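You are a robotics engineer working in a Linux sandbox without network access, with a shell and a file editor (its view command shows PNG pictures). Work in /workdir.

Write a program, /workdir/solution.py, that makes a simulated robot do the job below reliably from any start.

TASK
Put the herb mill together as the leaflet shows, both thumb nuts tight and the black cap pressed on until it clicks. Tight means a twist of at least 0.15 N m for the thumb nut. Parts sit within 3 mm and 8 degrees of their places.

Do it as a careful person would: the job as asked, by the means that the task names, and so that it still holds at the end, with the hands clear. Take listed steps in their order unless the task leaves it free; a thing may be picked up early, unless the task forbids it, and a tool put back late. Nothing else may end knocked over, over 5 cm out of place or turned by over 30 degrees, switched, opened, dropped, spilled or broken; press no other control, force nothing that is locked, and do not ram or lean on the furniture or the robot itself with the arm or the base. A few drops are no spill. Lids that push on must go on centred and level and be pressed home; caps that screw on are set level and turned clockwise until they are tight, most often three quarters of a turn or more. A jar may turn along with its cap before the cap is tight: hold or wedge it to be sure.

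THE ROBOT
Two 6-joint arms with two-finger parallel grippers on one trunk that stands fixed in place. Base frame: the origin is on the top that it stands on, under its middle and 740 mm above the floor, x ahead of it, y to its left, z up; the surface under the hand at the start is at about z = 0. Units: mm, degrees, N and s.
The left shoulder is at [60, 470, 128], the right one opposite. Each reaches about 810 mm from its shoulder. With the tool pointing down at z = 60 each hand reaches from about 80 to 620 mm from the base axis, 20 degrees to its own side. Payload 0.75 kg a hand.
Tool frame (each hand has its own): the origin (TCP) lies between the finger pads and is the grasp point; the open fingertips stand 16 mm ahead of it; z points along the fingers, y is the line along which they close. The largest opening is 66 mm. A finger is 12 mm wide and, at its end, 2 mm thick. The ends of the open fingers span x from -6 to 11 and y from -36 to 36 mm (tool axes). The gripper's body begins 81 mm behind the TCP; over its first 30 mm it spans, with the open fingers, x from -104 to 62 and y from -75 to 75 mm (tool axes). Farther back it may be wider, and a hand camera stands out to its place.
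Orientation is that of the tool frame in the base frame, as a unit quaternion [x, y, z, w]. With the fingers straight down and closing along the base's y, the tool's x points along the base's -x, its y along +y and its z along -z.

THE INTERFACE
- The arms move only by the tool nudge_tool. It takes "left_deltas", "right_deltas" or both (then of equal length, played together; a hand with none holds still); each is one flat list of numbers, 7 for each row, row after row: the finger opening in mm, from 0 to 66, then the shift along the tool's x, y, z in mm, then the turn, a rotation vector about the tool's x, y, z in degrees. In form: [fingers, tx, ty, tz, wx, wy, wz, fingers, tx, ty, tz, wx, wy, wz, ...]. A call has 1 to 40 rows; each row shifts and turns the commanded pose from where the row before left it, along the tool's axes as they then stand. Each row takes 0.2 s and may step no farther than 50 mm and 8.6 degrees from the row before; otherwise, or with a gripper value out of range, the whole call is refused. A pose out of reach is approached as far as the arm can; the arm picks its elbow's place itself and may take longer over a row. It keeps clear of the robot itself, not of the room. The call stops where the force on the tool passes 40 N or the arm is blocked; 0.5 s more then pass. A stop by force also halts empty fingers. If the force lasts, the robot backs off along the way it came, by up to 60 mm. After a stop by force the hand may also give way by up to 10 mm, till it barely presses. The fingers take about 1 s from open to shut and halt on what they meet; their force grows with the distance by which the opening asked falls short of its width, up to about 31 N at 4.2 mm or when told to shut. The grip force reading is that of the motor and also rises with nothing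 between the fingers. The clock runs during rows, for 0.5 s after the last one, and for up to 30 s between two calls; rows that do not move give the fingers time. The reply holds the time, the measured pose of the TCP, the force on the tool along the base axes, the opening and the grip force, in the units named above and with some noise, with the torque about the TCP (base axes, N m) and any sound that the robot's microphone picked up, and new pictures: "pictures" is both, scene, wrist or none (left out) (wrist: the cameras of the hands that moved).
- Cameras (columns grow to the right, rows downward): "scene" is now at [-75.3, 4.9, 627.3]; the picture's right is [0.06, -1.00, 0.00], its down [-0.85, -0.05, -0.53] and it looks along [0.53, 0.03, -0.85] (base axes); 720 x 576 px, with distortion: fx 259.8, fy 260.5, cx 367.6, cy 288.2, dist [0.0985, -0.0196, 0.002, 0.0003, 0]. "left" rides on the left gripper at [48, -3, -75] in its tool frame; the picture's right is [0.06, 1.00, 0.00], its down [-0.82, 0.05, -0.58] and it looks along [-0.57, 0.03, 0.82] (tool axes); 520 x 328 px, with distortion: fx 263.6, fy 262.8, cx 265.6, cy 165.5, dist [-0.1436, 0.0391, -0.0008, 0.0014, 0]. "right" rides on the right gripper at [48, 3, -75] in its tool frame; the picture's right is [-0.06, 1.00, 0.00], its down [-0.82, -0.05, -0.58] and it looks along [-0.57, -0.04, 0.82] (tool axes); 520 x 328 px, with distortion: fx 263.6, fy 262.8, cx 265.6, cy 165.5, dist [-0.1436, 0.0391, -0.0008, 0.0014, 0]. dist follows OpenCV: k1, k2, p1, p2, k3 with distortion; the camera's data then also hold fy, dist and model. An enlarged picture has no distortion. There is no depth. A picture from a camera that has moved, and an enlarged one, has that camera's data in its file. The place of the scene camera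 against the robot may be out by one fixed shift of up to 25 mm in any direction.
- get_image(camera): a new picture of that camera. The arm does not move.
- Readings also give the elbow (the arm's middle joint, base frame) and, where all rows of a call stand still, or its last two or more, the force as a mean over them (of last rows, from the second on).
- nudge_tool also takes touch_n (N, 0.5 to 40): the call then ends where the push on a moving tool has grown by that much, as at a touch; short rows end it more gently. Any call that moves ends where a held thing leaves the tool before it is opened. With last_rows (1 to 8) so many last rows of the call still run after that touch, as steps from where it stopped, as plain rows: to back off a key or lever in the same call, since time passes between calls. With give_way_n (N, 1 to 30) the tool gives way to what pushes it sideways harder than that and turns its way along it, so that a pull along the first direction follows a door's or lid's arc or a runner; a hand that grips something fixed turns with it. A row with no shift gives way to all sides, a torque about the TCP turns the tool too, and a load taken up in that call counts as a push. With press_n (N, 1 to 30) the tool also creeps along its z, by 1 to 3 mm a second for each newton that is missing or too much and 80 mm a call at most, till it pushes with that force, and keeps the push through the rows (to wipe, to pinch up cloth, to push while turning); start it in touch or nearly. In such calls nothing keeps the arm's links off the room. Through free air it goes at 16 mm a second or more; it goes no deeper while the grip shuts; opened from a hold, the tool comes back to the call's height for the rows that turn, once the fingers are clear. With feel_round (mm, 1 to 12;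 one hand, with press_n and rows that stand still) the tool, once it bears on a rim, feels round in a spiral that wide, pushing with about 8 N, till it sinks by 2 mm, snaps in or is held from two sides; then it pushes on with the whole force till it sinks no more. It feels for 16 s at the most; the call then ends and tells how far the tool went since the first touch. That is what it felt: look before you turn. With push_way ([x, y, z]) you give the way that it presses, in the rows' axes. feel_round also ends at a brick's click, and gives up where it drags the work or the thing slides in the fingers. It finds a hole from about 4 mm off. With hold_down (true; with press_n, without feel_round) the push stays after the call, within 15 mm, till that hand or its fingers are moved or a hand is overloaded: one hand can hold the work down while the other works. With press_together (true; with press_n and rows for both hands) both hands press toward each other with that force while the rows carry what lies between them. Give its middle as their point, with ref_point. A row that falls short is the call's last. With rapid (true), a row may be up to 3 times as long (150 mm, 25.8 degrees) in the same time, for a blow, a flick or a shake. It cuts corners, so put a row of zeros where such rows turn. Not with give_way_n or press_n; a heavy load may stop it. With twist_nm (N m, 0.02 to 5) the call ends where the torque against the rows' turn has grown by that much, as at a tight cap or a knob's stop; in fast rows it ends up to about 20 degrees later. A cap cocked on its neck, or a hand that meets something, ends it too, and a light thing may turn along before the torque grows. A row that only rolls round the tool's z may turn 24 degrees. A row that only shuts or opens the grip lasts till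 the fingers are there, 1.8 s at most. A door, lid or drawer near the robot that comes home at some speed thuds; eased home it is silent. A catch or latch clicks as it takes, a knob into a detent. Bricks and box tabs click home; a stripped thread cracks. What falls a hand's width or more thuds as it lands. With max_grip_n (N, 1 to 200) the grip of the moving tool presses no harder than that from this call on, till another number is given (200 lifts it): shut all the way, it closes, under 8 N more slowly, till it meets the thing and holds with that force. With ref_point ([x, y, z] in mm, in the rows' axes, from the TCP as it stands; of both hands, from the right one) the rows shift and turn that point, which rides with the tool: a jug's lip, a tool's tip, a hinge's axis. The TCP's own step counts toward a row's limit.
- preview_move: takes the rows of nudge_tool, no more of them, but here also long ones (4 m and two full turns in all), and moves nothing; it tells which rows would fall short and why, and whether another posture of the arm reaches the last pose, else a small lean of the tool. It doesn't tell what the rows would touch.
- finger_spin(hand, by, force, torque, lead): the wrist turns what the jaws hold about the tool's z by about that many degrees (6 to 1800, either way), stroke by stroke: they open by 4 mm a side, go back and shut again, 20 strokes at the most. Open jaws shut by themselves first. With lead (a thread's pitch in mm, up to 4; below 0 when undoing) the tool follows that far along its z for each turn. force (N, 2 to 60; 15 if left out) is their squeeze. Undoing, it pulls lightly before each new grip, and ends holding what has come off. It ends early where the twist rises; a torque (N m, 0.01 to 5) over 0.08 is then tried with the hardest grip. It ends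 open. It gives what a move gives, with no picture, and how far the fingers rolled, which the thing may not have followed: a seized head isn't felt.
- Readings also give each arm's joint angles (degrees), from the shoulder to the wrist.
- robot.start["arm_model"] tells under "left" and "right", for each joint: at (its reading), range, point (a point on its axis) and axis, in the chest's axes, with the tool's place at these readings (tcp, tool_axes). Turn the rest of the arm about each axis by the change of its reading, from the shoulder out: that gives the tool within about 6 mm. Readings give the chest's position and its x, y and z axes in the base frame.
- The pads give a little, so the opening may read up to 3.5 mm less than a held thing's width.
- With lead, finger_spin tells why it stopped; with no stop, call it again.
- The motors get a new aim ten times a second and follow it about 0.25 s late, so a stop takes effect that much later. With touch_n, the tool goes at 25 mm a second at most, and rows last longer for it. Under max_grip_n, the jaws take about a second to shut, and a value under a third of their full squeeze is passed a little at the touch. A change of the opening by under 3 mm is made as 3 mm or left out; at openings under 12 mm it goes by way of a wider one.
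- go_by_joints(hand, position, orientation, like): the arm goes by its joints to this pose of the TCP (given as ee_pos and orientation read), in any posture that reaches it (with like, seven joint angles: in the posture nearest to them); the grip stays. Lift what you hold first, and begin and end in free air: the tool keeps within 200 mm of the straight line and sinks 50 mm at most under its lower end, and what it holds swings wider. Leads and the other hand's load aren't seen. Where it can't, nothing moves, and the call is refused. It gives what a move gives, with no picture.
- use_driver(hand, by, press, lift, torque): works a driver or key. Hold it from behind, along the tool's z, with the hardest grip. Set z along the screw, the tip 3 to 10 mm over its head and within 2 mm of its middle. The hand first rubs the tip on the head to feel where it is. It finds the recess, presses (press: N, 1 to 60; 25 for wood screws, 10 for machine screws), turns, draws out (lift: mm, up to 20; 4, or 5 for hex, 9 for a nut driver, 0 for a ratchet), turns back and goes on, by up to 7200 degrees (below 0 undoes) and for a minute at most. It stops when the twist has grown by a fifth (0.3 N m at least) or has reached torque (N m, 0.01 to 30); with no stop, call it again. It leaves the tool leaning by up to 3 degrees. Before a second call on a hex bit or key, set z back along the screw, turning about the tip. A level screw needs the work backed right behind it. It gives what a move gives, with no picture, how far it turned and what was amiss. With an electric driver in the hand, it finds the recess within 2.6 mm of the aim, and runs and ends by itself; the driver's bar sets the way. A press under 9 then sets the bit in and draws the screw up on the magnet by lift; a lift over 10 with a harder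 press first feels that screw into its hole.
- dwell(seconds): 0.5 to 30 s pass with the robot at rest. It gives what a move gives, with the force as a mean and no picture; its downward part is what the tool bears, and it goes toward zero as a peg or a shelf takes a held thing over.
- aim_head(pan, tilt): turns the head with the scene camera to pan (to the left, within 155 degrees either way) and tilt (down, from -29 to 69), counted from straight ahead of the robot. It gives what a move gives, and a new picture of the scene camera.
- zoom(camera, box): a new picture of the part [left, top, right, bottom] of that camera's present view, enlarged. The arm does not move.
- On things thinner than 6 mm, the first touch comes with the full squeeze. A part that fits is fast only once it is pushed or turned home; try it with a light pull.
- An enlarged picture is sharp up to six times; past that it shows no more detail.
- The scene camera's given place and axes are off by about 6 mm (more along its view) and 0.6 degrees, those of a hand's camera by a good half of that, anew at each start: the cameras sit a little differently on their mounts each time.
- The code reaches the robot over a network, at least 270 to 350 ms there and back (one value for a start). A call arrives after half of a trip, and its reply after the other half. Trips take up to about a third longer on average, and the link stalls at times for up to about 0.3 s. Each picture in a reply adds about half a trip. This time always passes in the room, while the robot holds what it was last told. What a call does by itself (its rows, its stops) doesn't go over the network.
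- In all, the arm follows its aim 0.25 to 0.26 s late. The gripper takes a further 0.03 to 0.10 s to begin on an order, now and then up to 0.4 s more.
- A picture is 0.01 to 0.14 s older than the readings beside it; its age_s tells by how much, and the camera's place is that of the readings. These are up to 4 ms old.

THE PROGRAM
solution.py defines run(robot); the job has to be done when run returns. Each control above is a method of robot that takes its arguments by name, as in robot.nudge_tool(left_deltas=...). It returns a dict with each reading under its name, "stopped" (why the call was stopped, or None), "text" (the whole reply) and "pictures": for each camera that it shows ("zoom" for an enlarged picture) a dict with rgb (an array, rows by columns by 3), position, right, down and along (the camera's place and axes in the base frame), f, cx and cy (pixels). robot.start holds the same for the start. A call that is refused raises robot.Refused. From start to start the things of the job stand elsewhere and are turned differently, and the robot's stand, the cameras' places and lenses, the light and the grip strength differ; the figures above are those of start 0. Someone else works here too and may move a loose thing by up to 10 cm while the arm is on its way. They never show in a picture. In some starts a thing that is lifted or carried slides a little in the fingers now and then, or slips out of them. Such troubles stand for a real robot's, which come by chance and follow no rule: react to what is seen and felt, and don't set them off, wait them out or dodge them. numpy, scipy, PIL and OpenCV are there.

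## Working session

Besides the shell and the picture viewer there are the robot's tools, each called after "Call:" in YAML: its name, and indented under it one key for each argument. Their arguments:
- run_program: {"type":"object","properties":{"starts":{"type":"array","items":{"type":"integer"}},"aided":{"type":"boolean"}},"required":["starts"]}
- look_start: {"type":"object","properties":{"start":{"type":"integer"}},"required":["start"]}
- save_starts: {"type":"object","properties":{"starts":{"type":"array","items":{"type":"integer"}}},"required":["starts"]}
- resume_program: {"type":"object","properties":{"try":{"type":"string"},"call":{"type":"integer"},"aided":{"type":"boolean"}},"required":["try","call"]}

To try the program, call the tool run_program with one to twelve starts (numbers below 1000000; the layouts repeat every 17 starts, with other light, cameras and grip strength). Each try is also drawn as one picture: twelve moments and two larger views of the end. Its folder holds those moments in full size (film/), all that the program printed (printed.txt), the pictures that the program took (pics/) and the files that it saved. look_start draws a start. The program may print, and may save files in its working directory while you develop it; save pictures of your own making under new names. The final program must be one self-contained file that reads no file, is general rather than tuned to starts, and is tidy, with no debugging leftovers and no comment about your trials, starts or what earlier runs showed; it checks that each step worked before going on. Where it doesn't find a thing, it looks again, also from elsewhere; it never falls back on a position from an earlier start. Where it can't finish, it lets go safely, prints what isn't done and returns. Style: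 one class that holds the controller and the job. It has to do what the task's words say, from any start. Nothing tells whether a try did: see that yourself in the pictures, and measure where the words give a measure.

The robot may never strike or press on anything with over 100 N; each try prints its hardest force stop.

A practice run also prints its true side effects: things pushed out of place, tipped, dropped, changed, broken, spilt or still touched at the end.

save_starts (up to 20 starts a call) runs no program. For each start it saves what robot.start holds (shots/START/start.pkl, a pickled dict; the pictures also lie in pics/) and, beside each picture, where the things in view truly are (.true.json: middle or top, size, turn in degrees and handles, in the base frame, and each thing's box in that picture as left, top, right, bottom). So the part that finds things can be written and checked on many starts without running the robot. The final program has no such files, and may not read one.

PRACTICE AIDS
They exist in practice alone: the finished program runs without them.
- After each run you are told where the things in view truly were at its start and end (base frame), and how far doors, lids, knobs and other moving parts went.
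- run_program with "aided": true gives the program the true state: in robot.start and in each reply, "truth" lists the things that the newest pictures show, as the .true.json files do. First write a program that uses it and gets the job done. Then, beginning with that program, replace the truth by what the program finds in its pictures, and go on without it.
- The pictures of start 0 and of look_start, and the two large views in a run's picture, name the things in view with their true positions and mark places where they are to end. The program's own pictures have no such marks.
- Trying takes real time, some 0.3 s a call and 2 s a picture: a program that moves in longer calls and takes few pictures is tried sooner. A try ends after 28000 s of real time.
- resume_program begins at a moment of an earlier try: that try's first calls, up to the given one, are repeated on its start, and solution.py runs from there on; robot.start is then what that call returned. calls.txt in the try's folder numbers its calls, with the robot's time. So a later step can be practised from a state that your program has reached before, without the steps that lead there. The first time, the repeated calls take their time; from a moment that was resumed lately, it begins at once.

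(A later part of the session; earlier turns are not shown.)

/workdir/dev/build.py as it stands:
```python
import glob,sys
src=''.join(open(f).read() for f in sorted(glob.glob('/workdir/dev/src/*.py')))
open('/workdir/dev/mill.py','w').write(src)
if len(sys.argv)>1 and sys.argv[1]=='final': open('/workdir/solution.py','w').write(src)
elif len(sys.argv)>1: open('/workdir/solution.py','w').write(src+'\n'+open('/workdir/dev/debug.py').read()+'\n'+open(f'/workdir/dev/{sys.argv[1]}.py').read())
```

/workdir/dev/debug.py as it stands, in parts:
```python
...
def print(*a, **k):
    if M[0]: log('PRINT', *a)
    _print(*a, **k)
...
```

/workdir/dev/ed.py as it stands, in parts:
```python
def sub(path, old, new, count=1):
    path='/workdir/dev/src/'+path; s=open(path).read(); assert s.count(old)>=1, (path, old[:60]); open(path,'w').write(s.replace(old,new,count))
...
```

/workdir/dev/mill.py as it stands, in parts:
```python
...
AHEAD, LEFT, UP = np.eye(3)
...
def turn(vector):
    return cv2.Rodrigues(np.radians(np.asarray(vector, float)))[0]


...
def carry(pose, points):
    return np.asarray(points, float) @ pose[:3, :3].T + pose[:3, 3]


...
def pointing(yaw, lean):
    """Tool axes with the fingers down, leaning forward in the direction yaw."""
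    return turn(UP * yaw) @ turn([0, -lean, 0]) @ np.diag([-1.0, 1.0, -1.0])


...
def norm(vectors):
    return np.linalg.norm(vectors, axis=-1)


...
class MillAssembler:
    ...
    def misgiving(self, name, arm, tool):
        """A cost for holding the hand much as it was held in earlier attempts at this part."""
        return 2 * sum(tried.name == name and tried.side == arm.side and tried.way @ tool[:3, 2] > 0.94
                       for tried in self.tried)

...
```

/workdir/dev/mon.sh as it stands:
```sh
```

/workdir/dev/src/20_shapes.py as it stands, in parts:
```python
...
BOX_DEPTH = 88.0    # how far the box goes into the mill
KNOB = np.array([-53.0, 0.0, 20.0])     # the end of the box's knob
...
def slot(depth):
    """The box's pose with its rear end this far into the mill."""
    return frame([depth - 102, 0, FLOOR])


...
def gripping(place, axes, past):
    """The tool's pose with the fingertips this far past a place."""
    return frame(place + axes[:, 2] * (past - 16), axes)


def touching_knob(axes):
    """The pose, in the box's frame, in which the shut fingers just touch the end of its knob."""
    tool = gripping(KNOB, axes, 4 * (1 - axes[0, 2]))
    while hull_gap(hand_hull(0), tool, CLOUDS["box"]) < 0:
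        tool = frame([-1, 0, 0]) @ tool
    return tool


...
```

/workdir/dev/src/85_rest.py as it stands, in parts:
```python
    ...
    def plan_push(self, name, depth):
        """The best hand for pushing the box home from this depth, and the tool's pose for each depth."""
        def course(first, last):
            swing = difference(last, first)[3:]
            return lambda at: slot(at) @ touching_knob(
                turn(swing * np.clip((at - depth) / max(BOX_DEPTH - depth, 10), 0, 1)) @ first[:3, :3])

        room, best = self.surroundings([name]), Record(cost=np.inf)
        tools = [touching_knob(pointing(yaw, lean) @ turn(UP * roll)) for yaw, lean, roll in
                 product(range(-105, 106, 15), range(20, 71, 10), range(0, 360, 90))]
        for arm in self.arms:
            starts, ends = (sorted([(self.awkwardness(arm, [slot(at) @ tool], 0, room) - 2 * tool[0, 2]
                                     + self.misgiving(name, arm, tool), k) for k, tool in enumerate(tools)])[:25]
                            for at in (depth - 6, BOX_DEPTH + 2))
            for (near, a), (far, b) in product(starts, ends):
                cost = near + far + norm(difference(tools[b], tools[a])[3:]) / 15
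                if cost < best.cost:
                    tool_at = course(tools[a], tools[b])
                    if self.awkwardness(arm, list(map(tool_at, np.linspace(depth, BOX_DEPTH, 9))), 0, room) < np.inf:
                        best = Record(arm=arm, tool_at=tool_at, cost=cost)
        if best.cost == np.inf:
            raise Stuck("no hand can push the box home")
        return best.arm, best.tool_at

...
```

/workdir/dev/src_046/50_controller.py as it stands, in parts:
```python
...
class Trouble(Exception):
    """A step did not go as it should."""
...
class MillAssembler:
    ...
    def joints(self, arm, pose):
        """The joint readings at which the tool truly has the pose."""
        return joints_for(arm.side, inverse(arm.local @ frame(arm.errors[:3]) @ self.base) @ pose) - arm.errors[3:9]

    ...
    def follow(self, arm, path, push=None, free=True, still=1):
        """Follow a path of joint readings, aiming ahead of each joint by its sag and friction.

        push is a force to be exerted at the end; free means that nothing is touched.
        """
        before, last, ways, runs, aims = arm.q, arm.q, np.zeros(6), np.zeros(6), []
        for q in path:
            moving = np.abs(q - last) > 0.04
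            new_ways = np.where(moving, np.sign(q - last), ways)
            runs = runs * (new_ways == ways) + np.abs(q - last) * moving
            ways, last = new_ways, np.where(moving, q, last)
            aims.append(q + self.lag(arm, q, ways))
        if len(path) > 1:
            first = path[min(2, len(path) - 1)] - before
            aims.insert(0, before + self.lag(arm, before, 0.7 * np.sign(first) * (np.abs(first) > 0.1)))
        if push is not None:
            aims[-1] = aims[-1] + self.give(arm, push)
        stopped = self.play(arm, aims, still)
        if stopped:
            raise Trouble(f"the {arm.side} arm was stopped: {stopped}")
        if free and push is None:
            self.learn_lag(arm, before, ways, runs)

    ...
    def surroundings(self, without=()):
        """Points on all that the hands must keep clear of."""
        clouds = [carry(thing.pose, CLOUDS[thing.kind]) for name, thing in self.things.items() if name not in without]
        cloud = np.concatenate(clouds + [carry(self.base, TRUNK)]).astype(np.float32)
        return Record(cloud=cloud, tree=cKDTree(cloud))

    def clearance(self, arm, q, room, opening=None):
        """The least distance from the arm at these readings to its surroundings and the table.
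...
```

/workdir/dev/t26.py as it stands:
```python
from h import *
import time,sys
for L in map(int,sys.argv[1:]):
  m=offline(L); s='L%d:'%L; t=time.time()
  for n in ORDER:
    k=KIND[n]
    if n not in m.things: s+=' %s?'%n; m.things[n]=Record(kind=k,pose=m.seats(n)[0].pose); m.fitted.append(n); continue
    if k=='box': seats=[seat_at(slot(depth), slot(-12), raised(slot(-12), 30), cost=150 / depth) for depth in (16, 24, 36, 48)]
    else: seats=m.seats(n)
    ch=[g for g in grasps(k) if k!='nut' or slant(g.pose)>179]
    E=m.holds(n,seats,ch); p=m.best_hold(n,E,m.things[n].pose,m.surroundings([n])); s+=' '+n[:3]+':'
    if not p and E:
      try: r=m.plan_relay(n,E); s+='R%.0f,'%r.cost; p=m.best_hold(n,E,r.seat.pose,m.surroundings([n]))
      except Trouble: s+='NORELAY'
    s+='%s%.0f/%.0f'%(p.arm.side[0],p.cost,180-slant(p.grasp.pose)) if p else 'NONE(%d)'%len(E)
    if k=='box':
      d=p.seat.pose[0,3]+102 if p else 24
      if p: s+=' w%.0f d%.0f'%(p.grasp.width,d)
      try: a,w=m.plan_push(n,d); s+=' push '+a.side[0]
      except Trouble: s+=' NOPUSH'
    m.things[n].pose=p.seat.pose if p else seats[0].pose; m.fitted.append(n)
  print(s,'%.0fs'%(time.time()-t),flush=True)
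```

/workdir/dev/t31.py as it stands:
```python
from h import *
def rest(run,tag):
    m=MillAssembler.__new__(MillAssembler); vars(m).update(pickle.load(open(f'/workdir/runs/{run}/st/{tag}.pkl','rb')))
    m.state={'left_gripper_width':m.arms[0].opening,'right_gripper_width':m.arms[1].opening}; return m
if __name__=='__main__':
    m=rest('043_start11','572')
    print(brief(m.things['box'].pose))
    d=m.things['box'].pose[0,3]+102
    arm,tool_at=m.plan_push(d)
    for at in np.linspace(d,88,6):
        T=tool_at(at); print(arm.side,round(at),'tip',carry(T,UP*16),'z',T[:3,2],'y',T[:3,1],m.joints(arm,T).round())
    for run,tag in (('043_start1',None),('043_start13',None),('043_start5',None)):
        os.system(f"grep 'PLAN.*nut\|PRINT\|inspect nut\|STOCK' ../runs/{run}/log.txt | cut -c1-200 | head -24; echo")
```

View /workdir/m.png

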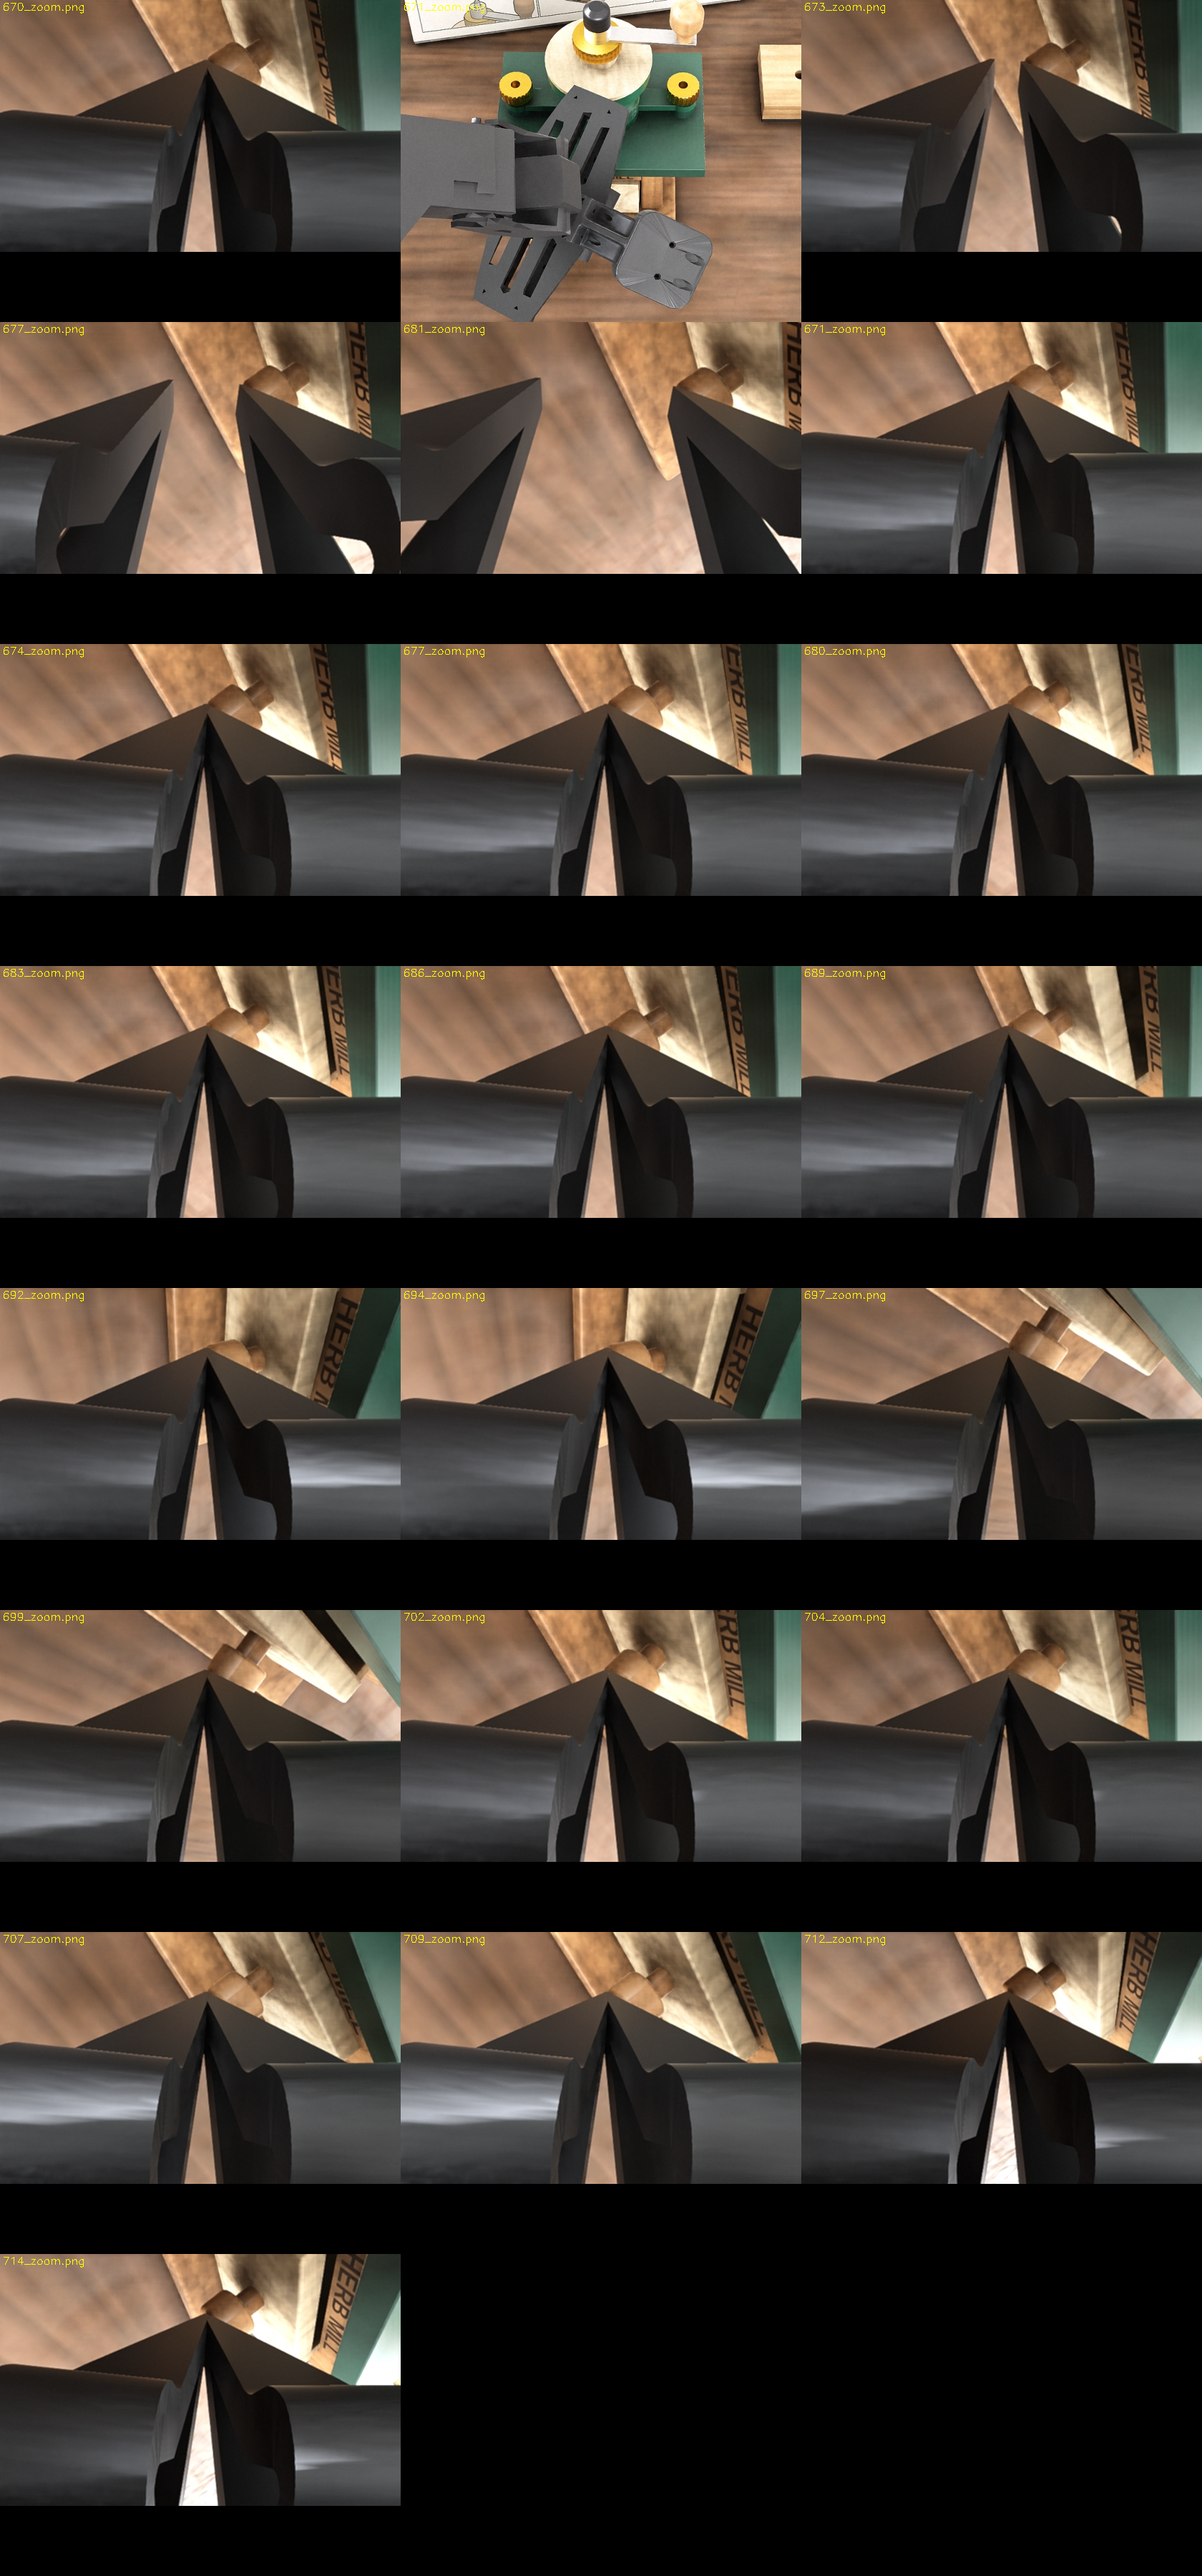

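```bash
cd /workdir/dev; cat > e.py <<'E'
from ed import *
sub('20_shapes.py','''    """The pose, in the box's frame, in which the shut fingers just touch the end of its knob."""
    tool = gripping(KNOB, axes, 4 * (1 - axes[0, 2]))''','''    """The pose, in the box's frame, in which the shut fingers lie against its knob with their thin tips past it."""
    tool = gripping(KNOB, axes, 12.5 / norm(axes[1:, 2]))''')
sub('85_rest.py','''        tools = [touching_knob(pointing(yaw, lean) @ turn(UP * roll)) for yaw, lean, roll in
                 product(range(-105, 106, 15), range(20, 71, 10), range(0, 360, 90))]
''','''        tools = [touching_knob(pointing(yaw, lean) @ turn(UP * roll)) for yaw, lean, roll in
                 product(range(-105, 106, 15), range(10, 61, 10), range(0, 360, 90)) if pointing(yaw, lean)[0, 2] < 0.55]
''')
sub('85_rest.py','''[slot(at) @ tool], 0, room) - 2 * tool[0, 2]
                                     + self.misgiving(name, arm, tool), k) for k, tool in enumerate(tools)])[:25]
                            for at in (depth - 6, BOX_DEPTH + 2))''','''[slot(at) @ tool], 0, room) + self.misgiving(name, arm, tool), k)
                                    for k, tool in enumerate(tools)])[:25] for at in (depth - 6, BOX_DEPTH + 2))''')
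sub('50_controller.py','''            raise Trouble(f"the {arm.side} arm was stopped: {stopped}")''','''            raise (Stuck if "force" in stopped else Trouble)(f"the {arm.side} arm was stopped: {stopped}")''')
E
cat ed.py; python3 e.py; python3 build.py x9; cat > t35.py <<'E'
from t31 import *
import re
for s in (17,19,20,22,23,26,27,28,29,30):
    m=rest(f'046_start{s}','cap')
    for d in (16,36):
        try: arm,tool_at=m.plan_push('box',d)
        except Trouble as t: print(s,d,t); continue
        room=m.surroundings(['box'])
        print(s,d,arm.side,*['| tip %s z %s push %s q %s gap %.1f'%(carry(T,UP*16).round(),T[:3,2],T[0,:2],m.joints(arm,T).round(),m.clearance(arm,m.joints(arm,T),room,0)) for T in (tool_at(d),tool_at(88))])
E
python3 t35.py 2>&1 | grep -v Warn
```

```text
def sub(path, old, new, count=1):
    path='/workdir/dev/src/'+path; s=open(path).read(); assert s.count(old)>=1, (path, old[:60]); open(path,'w').write(s.replace(old,new,count))
def between(path, a, b, new):
    path='/workdir/dev/src/'+path; s=open(path).read(); i=s.index(a); j=s.index(b,i) if b else len(s); open(path,'w').write(s[:i]+new+s[j:])
  os.system(f"grep 'PLAN.*nut\|PRINT\|inspect nut\|STOCK' ../runs/{run}/log.txt | cut -c1-200 | head -24; echo")
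17 16 left | tip [-147.   -2.   15.] z [ 0.04 -0.17 -0.98] push [-0.25  0.97] q [73. 23. 98.  0. 48. -0.] gap 13.7 | tip [-75.  -3.  15.] z [ 0.24 -0.24 -0.94] push [-0.66  0.71] q [ 68.  23. 100. -13.  39.  34.] gap 4.6
17 36 left | tip [-129.   -2.   15.] z [ 0.09 -0.15 -0.98] push [-0.49  0.87] q [72. 24. 97. -3. 49. 16.] gap 11.3 | tip [-75.  -3.  15.] z [ 0.24 -0.24 -0.94] push [-0.66  0.71] q [ 68.  23. 100. -13.  39.  34.] gap 4.6
19 16 left | tip [-153.   -2.   15.] z [-0.04 -0.17 -0.98] push [ 0.97 -0.25] q [  70.   24.   96.    6.   54. -129.] gap 14.3 | tip [-72.  -3.  15.] z [ 0.43 -0.25 -0.87] push [ 0.75 -0.5 ] q [  72.   23.  104.  -37.   37. -112.] gap 5.5
19 36 left | tip [-129.   -2.   15.] z [ 0.09 -0.15 -0.98] push [-0.49  0.87] q [71. 24. 96. -4. 52. 12.] gap 11.3 | tip [-75.  -3.  15.] z [ 0.24 -0.24 -0.94] push [-0.66  0.71] q [ 67.  24.  99. -13.  41.  30.] gap 4.6
20 16 left | tip [-154.   -4.   15.] z [-0.09 -0.33 -0.94] push [ 0.97 -0.24] q [  68.   21.  104.   16.   41. -142.] gap 14.5 | tip [-72.  -5.  15.] z [ 0.35 -0.35 -0.87] push [ 0.61 -0.71] q [  70.   21.  107.  -29.   27. -136.] gap 5.7
20 36 left | tip [-129.   -2.   15.] z [ 0.09 -0.15 -0.98] push [-0.49  0.87] q [72. 24. 96. -5. 51. 10.] gap 11.3 | tip [-75.  -3.  15.] z [ 0.24 -0.24 -0.94] push [-0.66  0.71] q [ 68.  24.  99. -14.  40.  29.] gap 4.6
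22 16 left | tip [-154.   -4.   15.] z [-0.09 -0.33 -0.94] push [ 0.97 -0.24] q [  71.   10.  120.   21.   35. -135.] gap 14.5 | tip [-75.  -3.  15.] z [ 0.24 -0.24 -0.94] push [ 0.66 -0.71] q [  71.   13.  115.  -15.   35. -139.] gap 3.3
22 36 left | tip [-134.   -4.   15.] z [-0.09 -0.33 -0.94] push [ 0.97 -0.24] q [  68.   11.  118.   22.   36. -139.] gap 14.5 | tip [-75.  -3.  15.] z [ 0.24 -0.24 -0.94] push [ 0.66 -0.71] q [  71.   13.  115.  -15.   35. -139.] gap 3.3
23 16 left | tip [-154.   -4.   15.] z [-0.09 -0.33 -0.94] push [ 0.97 -0.24] q [  72.   10.  121.   22.   34. -136.] gap 14.5 | tip [-75.  -3.  15.] z [ 0.24 -0.24 -0.94] push [ 0.66 -0.71] q [  71.   13.  116.  -14.   34. -140.] gap 3.3
23 36 left | tip [-133.   -2.   15.] z [-0.04 -0.17 -0.98] push [ 0.97 -0.25] q [  71.   14.  112.   10.   45. -127.] gap 14.3 | tip [-75.  -3.  15.] z [ 0.24 -0.24 -0.94] push [ 0.66 -0.71] q [  71.   13.  116.  -14.   34. -140.] gap 3.3
26 16 left | tip [-149.   -2.   15.] z [ 0.09 -0.15 -0.98] push [-0.49  0.87] q [72. 23. 98. -2. 52. 13.] gap 13.7 | tip [-75.  -3.  15.] z [ 0.24 -0.24 -0.94] push [-0.66  0.71] q [ 66.  23.  99. -10.  42.  28.] gap 4.6
26 36 left | tip [-129.   -2.   15.] z [ 0.09 -0.15 -0.98] push [-0.49  0.87] q [69. 24. 96. -1. 53. 10.] gap 11.3 | tip [-75.  -3.  15.] z [ 0.24 -0.24 -0.94] push [-0.66  0.71] q [ 66.  23.  99. -10.  42.  28.] gap 4.6
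27 16 left | tip [-153.   -2.   15.] z [-0.04 -0.17 -0.98] push [ 0.97 -0.25] q [  67.   17.  108.    9.   49. -135.] gap 14.3 | tip [-72.  -3.  15.] z [ 0.43 -0.25 -0.87] push [ 0.75 -0.5 ] q [  69.   16.  115.  -38.   32. -112.] gap 5.5
27 36 left | tip [-129.   -2.   15.] z [ 0.12 -0.12 -0.98] push [-0.7   0.71] q [ 69.  17. 107.  -5.  48.  26.] gap 13.6 | tip [-75.  -3.  15.] z [ 0.24 -0.24 -0.94] push [-0.66  0.71] q [ 64.  16. 111. -10.  36.  26.] gap 4.6
28 16 left | tip [-155.   -6.   16.] z [-0.13 -0.48 -0.87] push [ 0.97 -0.22] q [  73.   16.  116.   34.   27. -154.] gap 15.1 | tip [-75.  -3.  15.] z [ 0.24 -0.24 -0.94] push [ 0.66 -0.71] q [  75.   21.  104.  -17.   38. -142.] gap 3.6
28 36 left | tip [-134.   -4.   15.] z [-0.09 -0.33 -0.94] push [ 0.97 -0.24] q [  73.   19.  107.   15.   38. -138.] gap 14.5 | tip [-75.  -3.  15.] z [ 0.24 -0.24 -0.94] push [ 0.66 -0.71] q [  75.   21.  104.  -17.   38. -142.] gap 3.6
29 16 right | tip [-154.    4.   15.] z [-0.09  0.33 -0.94] push [0.97 0.24] q [  70.   28.   91.   19.   45. -134.] gap 14.5 | tip [-72.   5.  15.] z [ 0.35  0.35 -0.87] push [0.61 0.71] q [  71.   28.   94.  -22.   32. -135.] gap 5.7
29 36 left | tip [-129.   -2.   15.] z [ 0.09 -0.15 -0.98] push [-0.49  0.87] q [72. 24. 97. -4. 48. 11.] gap 11.3 | tip [-75.  -3.  15.] z [ 0.24 -0.24 -0.94] push [-0.66  0.71] q [ 69.  23. 100. -13.  37.  29.] gap 4.6
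30 16 left | tip [-149.   -2.   15.] z [ 0.09 -0.15 -0.98] push [-0.49  0.87] q [ 71.  15. 110.  -3.  45.  13.] gap 13.7 | tip [-75.  -3.  15.] z [ 0.24 -0.24 -0.94] push [-0.66  0.71] q [ 65.  16. 111. -12.  35.  28.] gap 4.6
30 36 left | tip [-129.   -2.   15.] z [ 0.12 -0.12 -0.98] push [-0.7   0.71] q [ 70.  17. 108.  -6.  47.  29.] gap 13.6 | tip [-75.  -3.  15.] z [ 0.24 -0.24 -0.94] push [-0.66  0.71] q [ 65.  16. 111. -12.  35.  28.] gap 4.6
```

```bash
cd /workdir/dev; cat > e.py <<'E'
from ed import *
sub('85_rest.py','for at in (depth - 6, BOX_DEPTH + 2))','for at in (depth - 6, BOX_DEPTH + 6))')
E
python3 e.py; python3 build.py x9; sed -i "s/'PLAN.\*nut.*'/'PLAN'/" t31.py; python3 - <<'E'
s=open('/workdir/dev/t31.py').read(); open('/workdir/dev/t31.py','w').write(s[:s.index("if __name__")])
E
sed -i 's/for d in (16,36)/for d in (24,)/' t35.py; python3 t35.py 2>&1 | cut -c1-260; (python3 t26.py 0 1 2 3 4 5 6 9 > a.txt 2>&1 & python3 t26.py 10 11 12 13 14 15 16 > b.txt 2>&1; wait); cat a.txt b.txt
```

```text
17 24 left | tip [-145.   -2.   15.] z [-0.04 -0.17 -0.98] push [ 0.97 -0.25] q [  70.   24.   96.    7.   51. -127.] gap 14.3 | tip [-72.  -3.  15.] z [ 0.43 -0.25 -0.87] push [ 0.75 -0.5 ] q [  73.   23.  104.  -36.   35. -108.] gap 5.5
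19 24 left | tip [-145.   -2.   15.] z [-0.04 -0.17 -0.98] push [ 0.97 -0.25] q [  69.   24.   95.    6.   54. -130.] gap 14.3 | tip [-72.  -3.  15.] z [ 0.43 -0.25 -0.87] push [ 0.75 -0.5 ] q [  72.   23.  104.  -37.   37. -112.] gap 5.5
20 24 left | tip [-138.   -4.   15.] z [ 0.09 -0.33 -0.94] push [-0.24  0.97] q [ 71.  19. 106.   0.  35.  -8.] gap 13.3 | tip [-72.  -5.  15.] z [ 0.35 -0.35 -0.87] push [-0.61  0.71] q [ 70.  21. 107. -29.  27.  44.] gap 5.1
22 24 left | tip [-146.   -4.   15.] z [-0.09 -0.33 -0.94] push [ 0.97 -0.24] q [  70.   11.  119.   21.   36. -137.] gap 14.5 | tip [-72.  -5.  15.] z [ 0.35 -0.35 -0.87] push [ 0.61 -0.71] q [  73.   11.  123.  -36.   24. -117.] gap 5.7
23 24 left | tip [-146.   -4.   15.] z [-0.09 -0.33 -0.94] push [ 0.97 -0.24] q [  70.   10.  120.   22.   34. -138.] gap 14.5 | tip [-72.  -5.  15.] z [ 0.35 -0.35 -0.87] push [ 0.61 -0.71] q [  74.   11.  123.  -35.   23. -117.] gap 5.7
26 24 left | tip [-142.   -2.   15.] z [-0.04 -0.17 -0.98] push [0.25 0.97] q [ 67.  24.  95.   9.  55. -42.] gap 13.7 | tip [-69.  -2.  15.] z [ 0.48 -0.13 -0.87] push [0.26 0.84] q [ 73.  26.  99. -35.  48.  -9.] gap 4.7
27 24 left | tip [-142.   -2.   15.] z [-0.04 -0.17 -0.98] push [0.25 0.97] q [ 65.  17. 107.   9.  50. -46.] gap 13.7 | tip [-69.  -2.  15.] z [ 0.48 -0.13 -0.87] push [0.26 0.84] q [ 71.  19. 110. -39.  42.  -6.] gap 4.6
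28 24 left | tip [-147.   -6.   16.] z [-0.13 -0.48 -0.87] push [ 0.97 -0.22] q [  72.   16.  115.   34.   27. -156.] gap 10.5 | tip [-74.  -6.  16.] z [ 0.25 -0.43 -0.87] push [ 0.43 -0.87] q [  74.   17.  114.  -20.   20. -154.] gap 5.6
29 24 right | tip [-138.    4.   15.] z [ 0.09  0.33 -0.94] push [-0.24 -0.97] q [72. 27. 93.  4. 40. -3.] gap 13.3 | tip [-73.   6.  16.] z [ 0.25  0.43 -0.87] push [-0.43 -0.87] q [68. 27. 96. -6. 27. 16.] gap 3.1
30 24 left | tip [-142.   -2.   15.] z [-0.04 -0.17 -0.98] push [0.25 0.97] q [ 66.  17. 108.   8.  48. -44.] gap 13.7 | tip [-69.  -2.  15.] z [ 0.48 -0.13 -0.87] push [0.26 0.84] q [ 72.  19. 111. -41.  41.  -4.] gap 4.7
L0: spi:l0/24 rin:l2/24 hop:l2/24 fir:r5/0 sec:R5,l5/0 lid:l1/24 col:r2/32 cra:r6/24 cap:r2/32 box:l11/7 w58 d24 push l 52s
L1: spi:l1/24 rin:l1/24 hop:l1/16 fir:R5,l3/0 sec:R8,l5/0 lid:l1/24 col:l2/16 cra:l4/8 cap:r2/40 box:R11,l9/7 w58 d24 push l 73s
L2: spi:l0/24 rin:r2/24 hop:l1/24 fir:r5/0 sec:R5,l3/0 lid:l1/24 col:r2/32 cra:R5,r4/24 cap:r2/32 box:l11/7 w58 d24 push l 72s
L3: spi:r1/24 rin:r2/24 hop:l2/24 fir:r5/0 sec:l5/0 lid:l1/24 col:r2/32 cra:r4/24 cap:r2/32 box:l13/0 w58 d16 push l 47s
L4: spi:r1/24 rin:r2/24 hop:l1/24 fir:r5/0 sec:R5,l4/0 lid:l1/24 col:l1/24 cra:R6,r4/24 cap:l1/24 box:l11/7 w58 d24 push l 80s
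L5: spi:l0/24 rin:l2/24 hop:l1/16 fir:r7/0 sec:R6,l5/0 lid:l1/24 col:r2/40 cra:l4/16 cap:r2/40 box:l18/0 w58 d16 push l 51s
L6: spi:l0/24 rin:l2/24 hop:l1/16 fir:r7/0 sec:R7,l5/0 lid:l1/24 col:r2/32 cra:r8/24 cap:l1/24 box:l18/0 w58 d16 push l 50s
L9: spi:l0/24 rin:r2/24 hop:l1/24 fir:r5/0 sec:R5,l4/0 lid:l1/24 col:r2/32 cra:r5/24 cap:r1/32 box:l11/7 w58 d24 push l 28s
L10: spi:l1/24 rin:l1/24 hop:l1/16 fir:R5,l4/0 sec:l6/0 lid:l1/24 col:r3/40 cra:l4/16 cap:r2/40 box:l11/7 w58 d24 push l 48s
L11: spi:r1/24 rin:r2/24 hop:l1/16 fir:r4/0 sec:R6,l3/0 lid:l2/24 col:r1/24 cra:r5/16 cap:r1/24 box:R20,l17/21 w8 d24 push l 63s
L12: spi:r1/24 rin:r2/24 hop:l1/24 fir:r5/0 sec:R6,l5/0 lid:l1/24 col:l2/24 cra:R6,l3/16 cap:r1/32 box:l11/7 w58 d24 push l 73s
L13: spi:r1/32 rin:r2/40 hop:l1/16 fir:R5,l3/0 sec:R7,l6/0 lid:l1/24 col:r2/40 cra:R4,l3/24 cap:r2/40 box:l10/7 w58 d24 push l 64s
L14: spi:l4/48 rin:l2/24 hop:l1/16 fir:r8/0 sec:R5,l4/0 lid:l1/24 col:r2/40 cra:r7/24 cap:r2/40 box:l17/21 w8 d16 push l 67s
L15: spi:r1/32 rin:r2/40 hop:l1/16 fir:R5,l3/0 sec:R7,l6/0 lid:l1/24 col:r2/40 cra:r9/24 cap:l2/24 box:l10/7 w58 d24 push l 65s
L16: spi:r1/24 rin:l1/24 hop:l2/24 fir:r5/0 sec:R6,l4/0 lid:l1/24 col:r2/32 cra:l4/8 cap:r2/32 box:l11/7 w58 d24 push l 63s
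```

```bash
cd /workdir/dev; python3 build.py x9; rm -rf src_051; cp -r src src_051; tail -3 /workdir/solution.py; cat mon.sh
```

```text
Debug.follow = _follow

def run(robot): go(Debug(robot))
```

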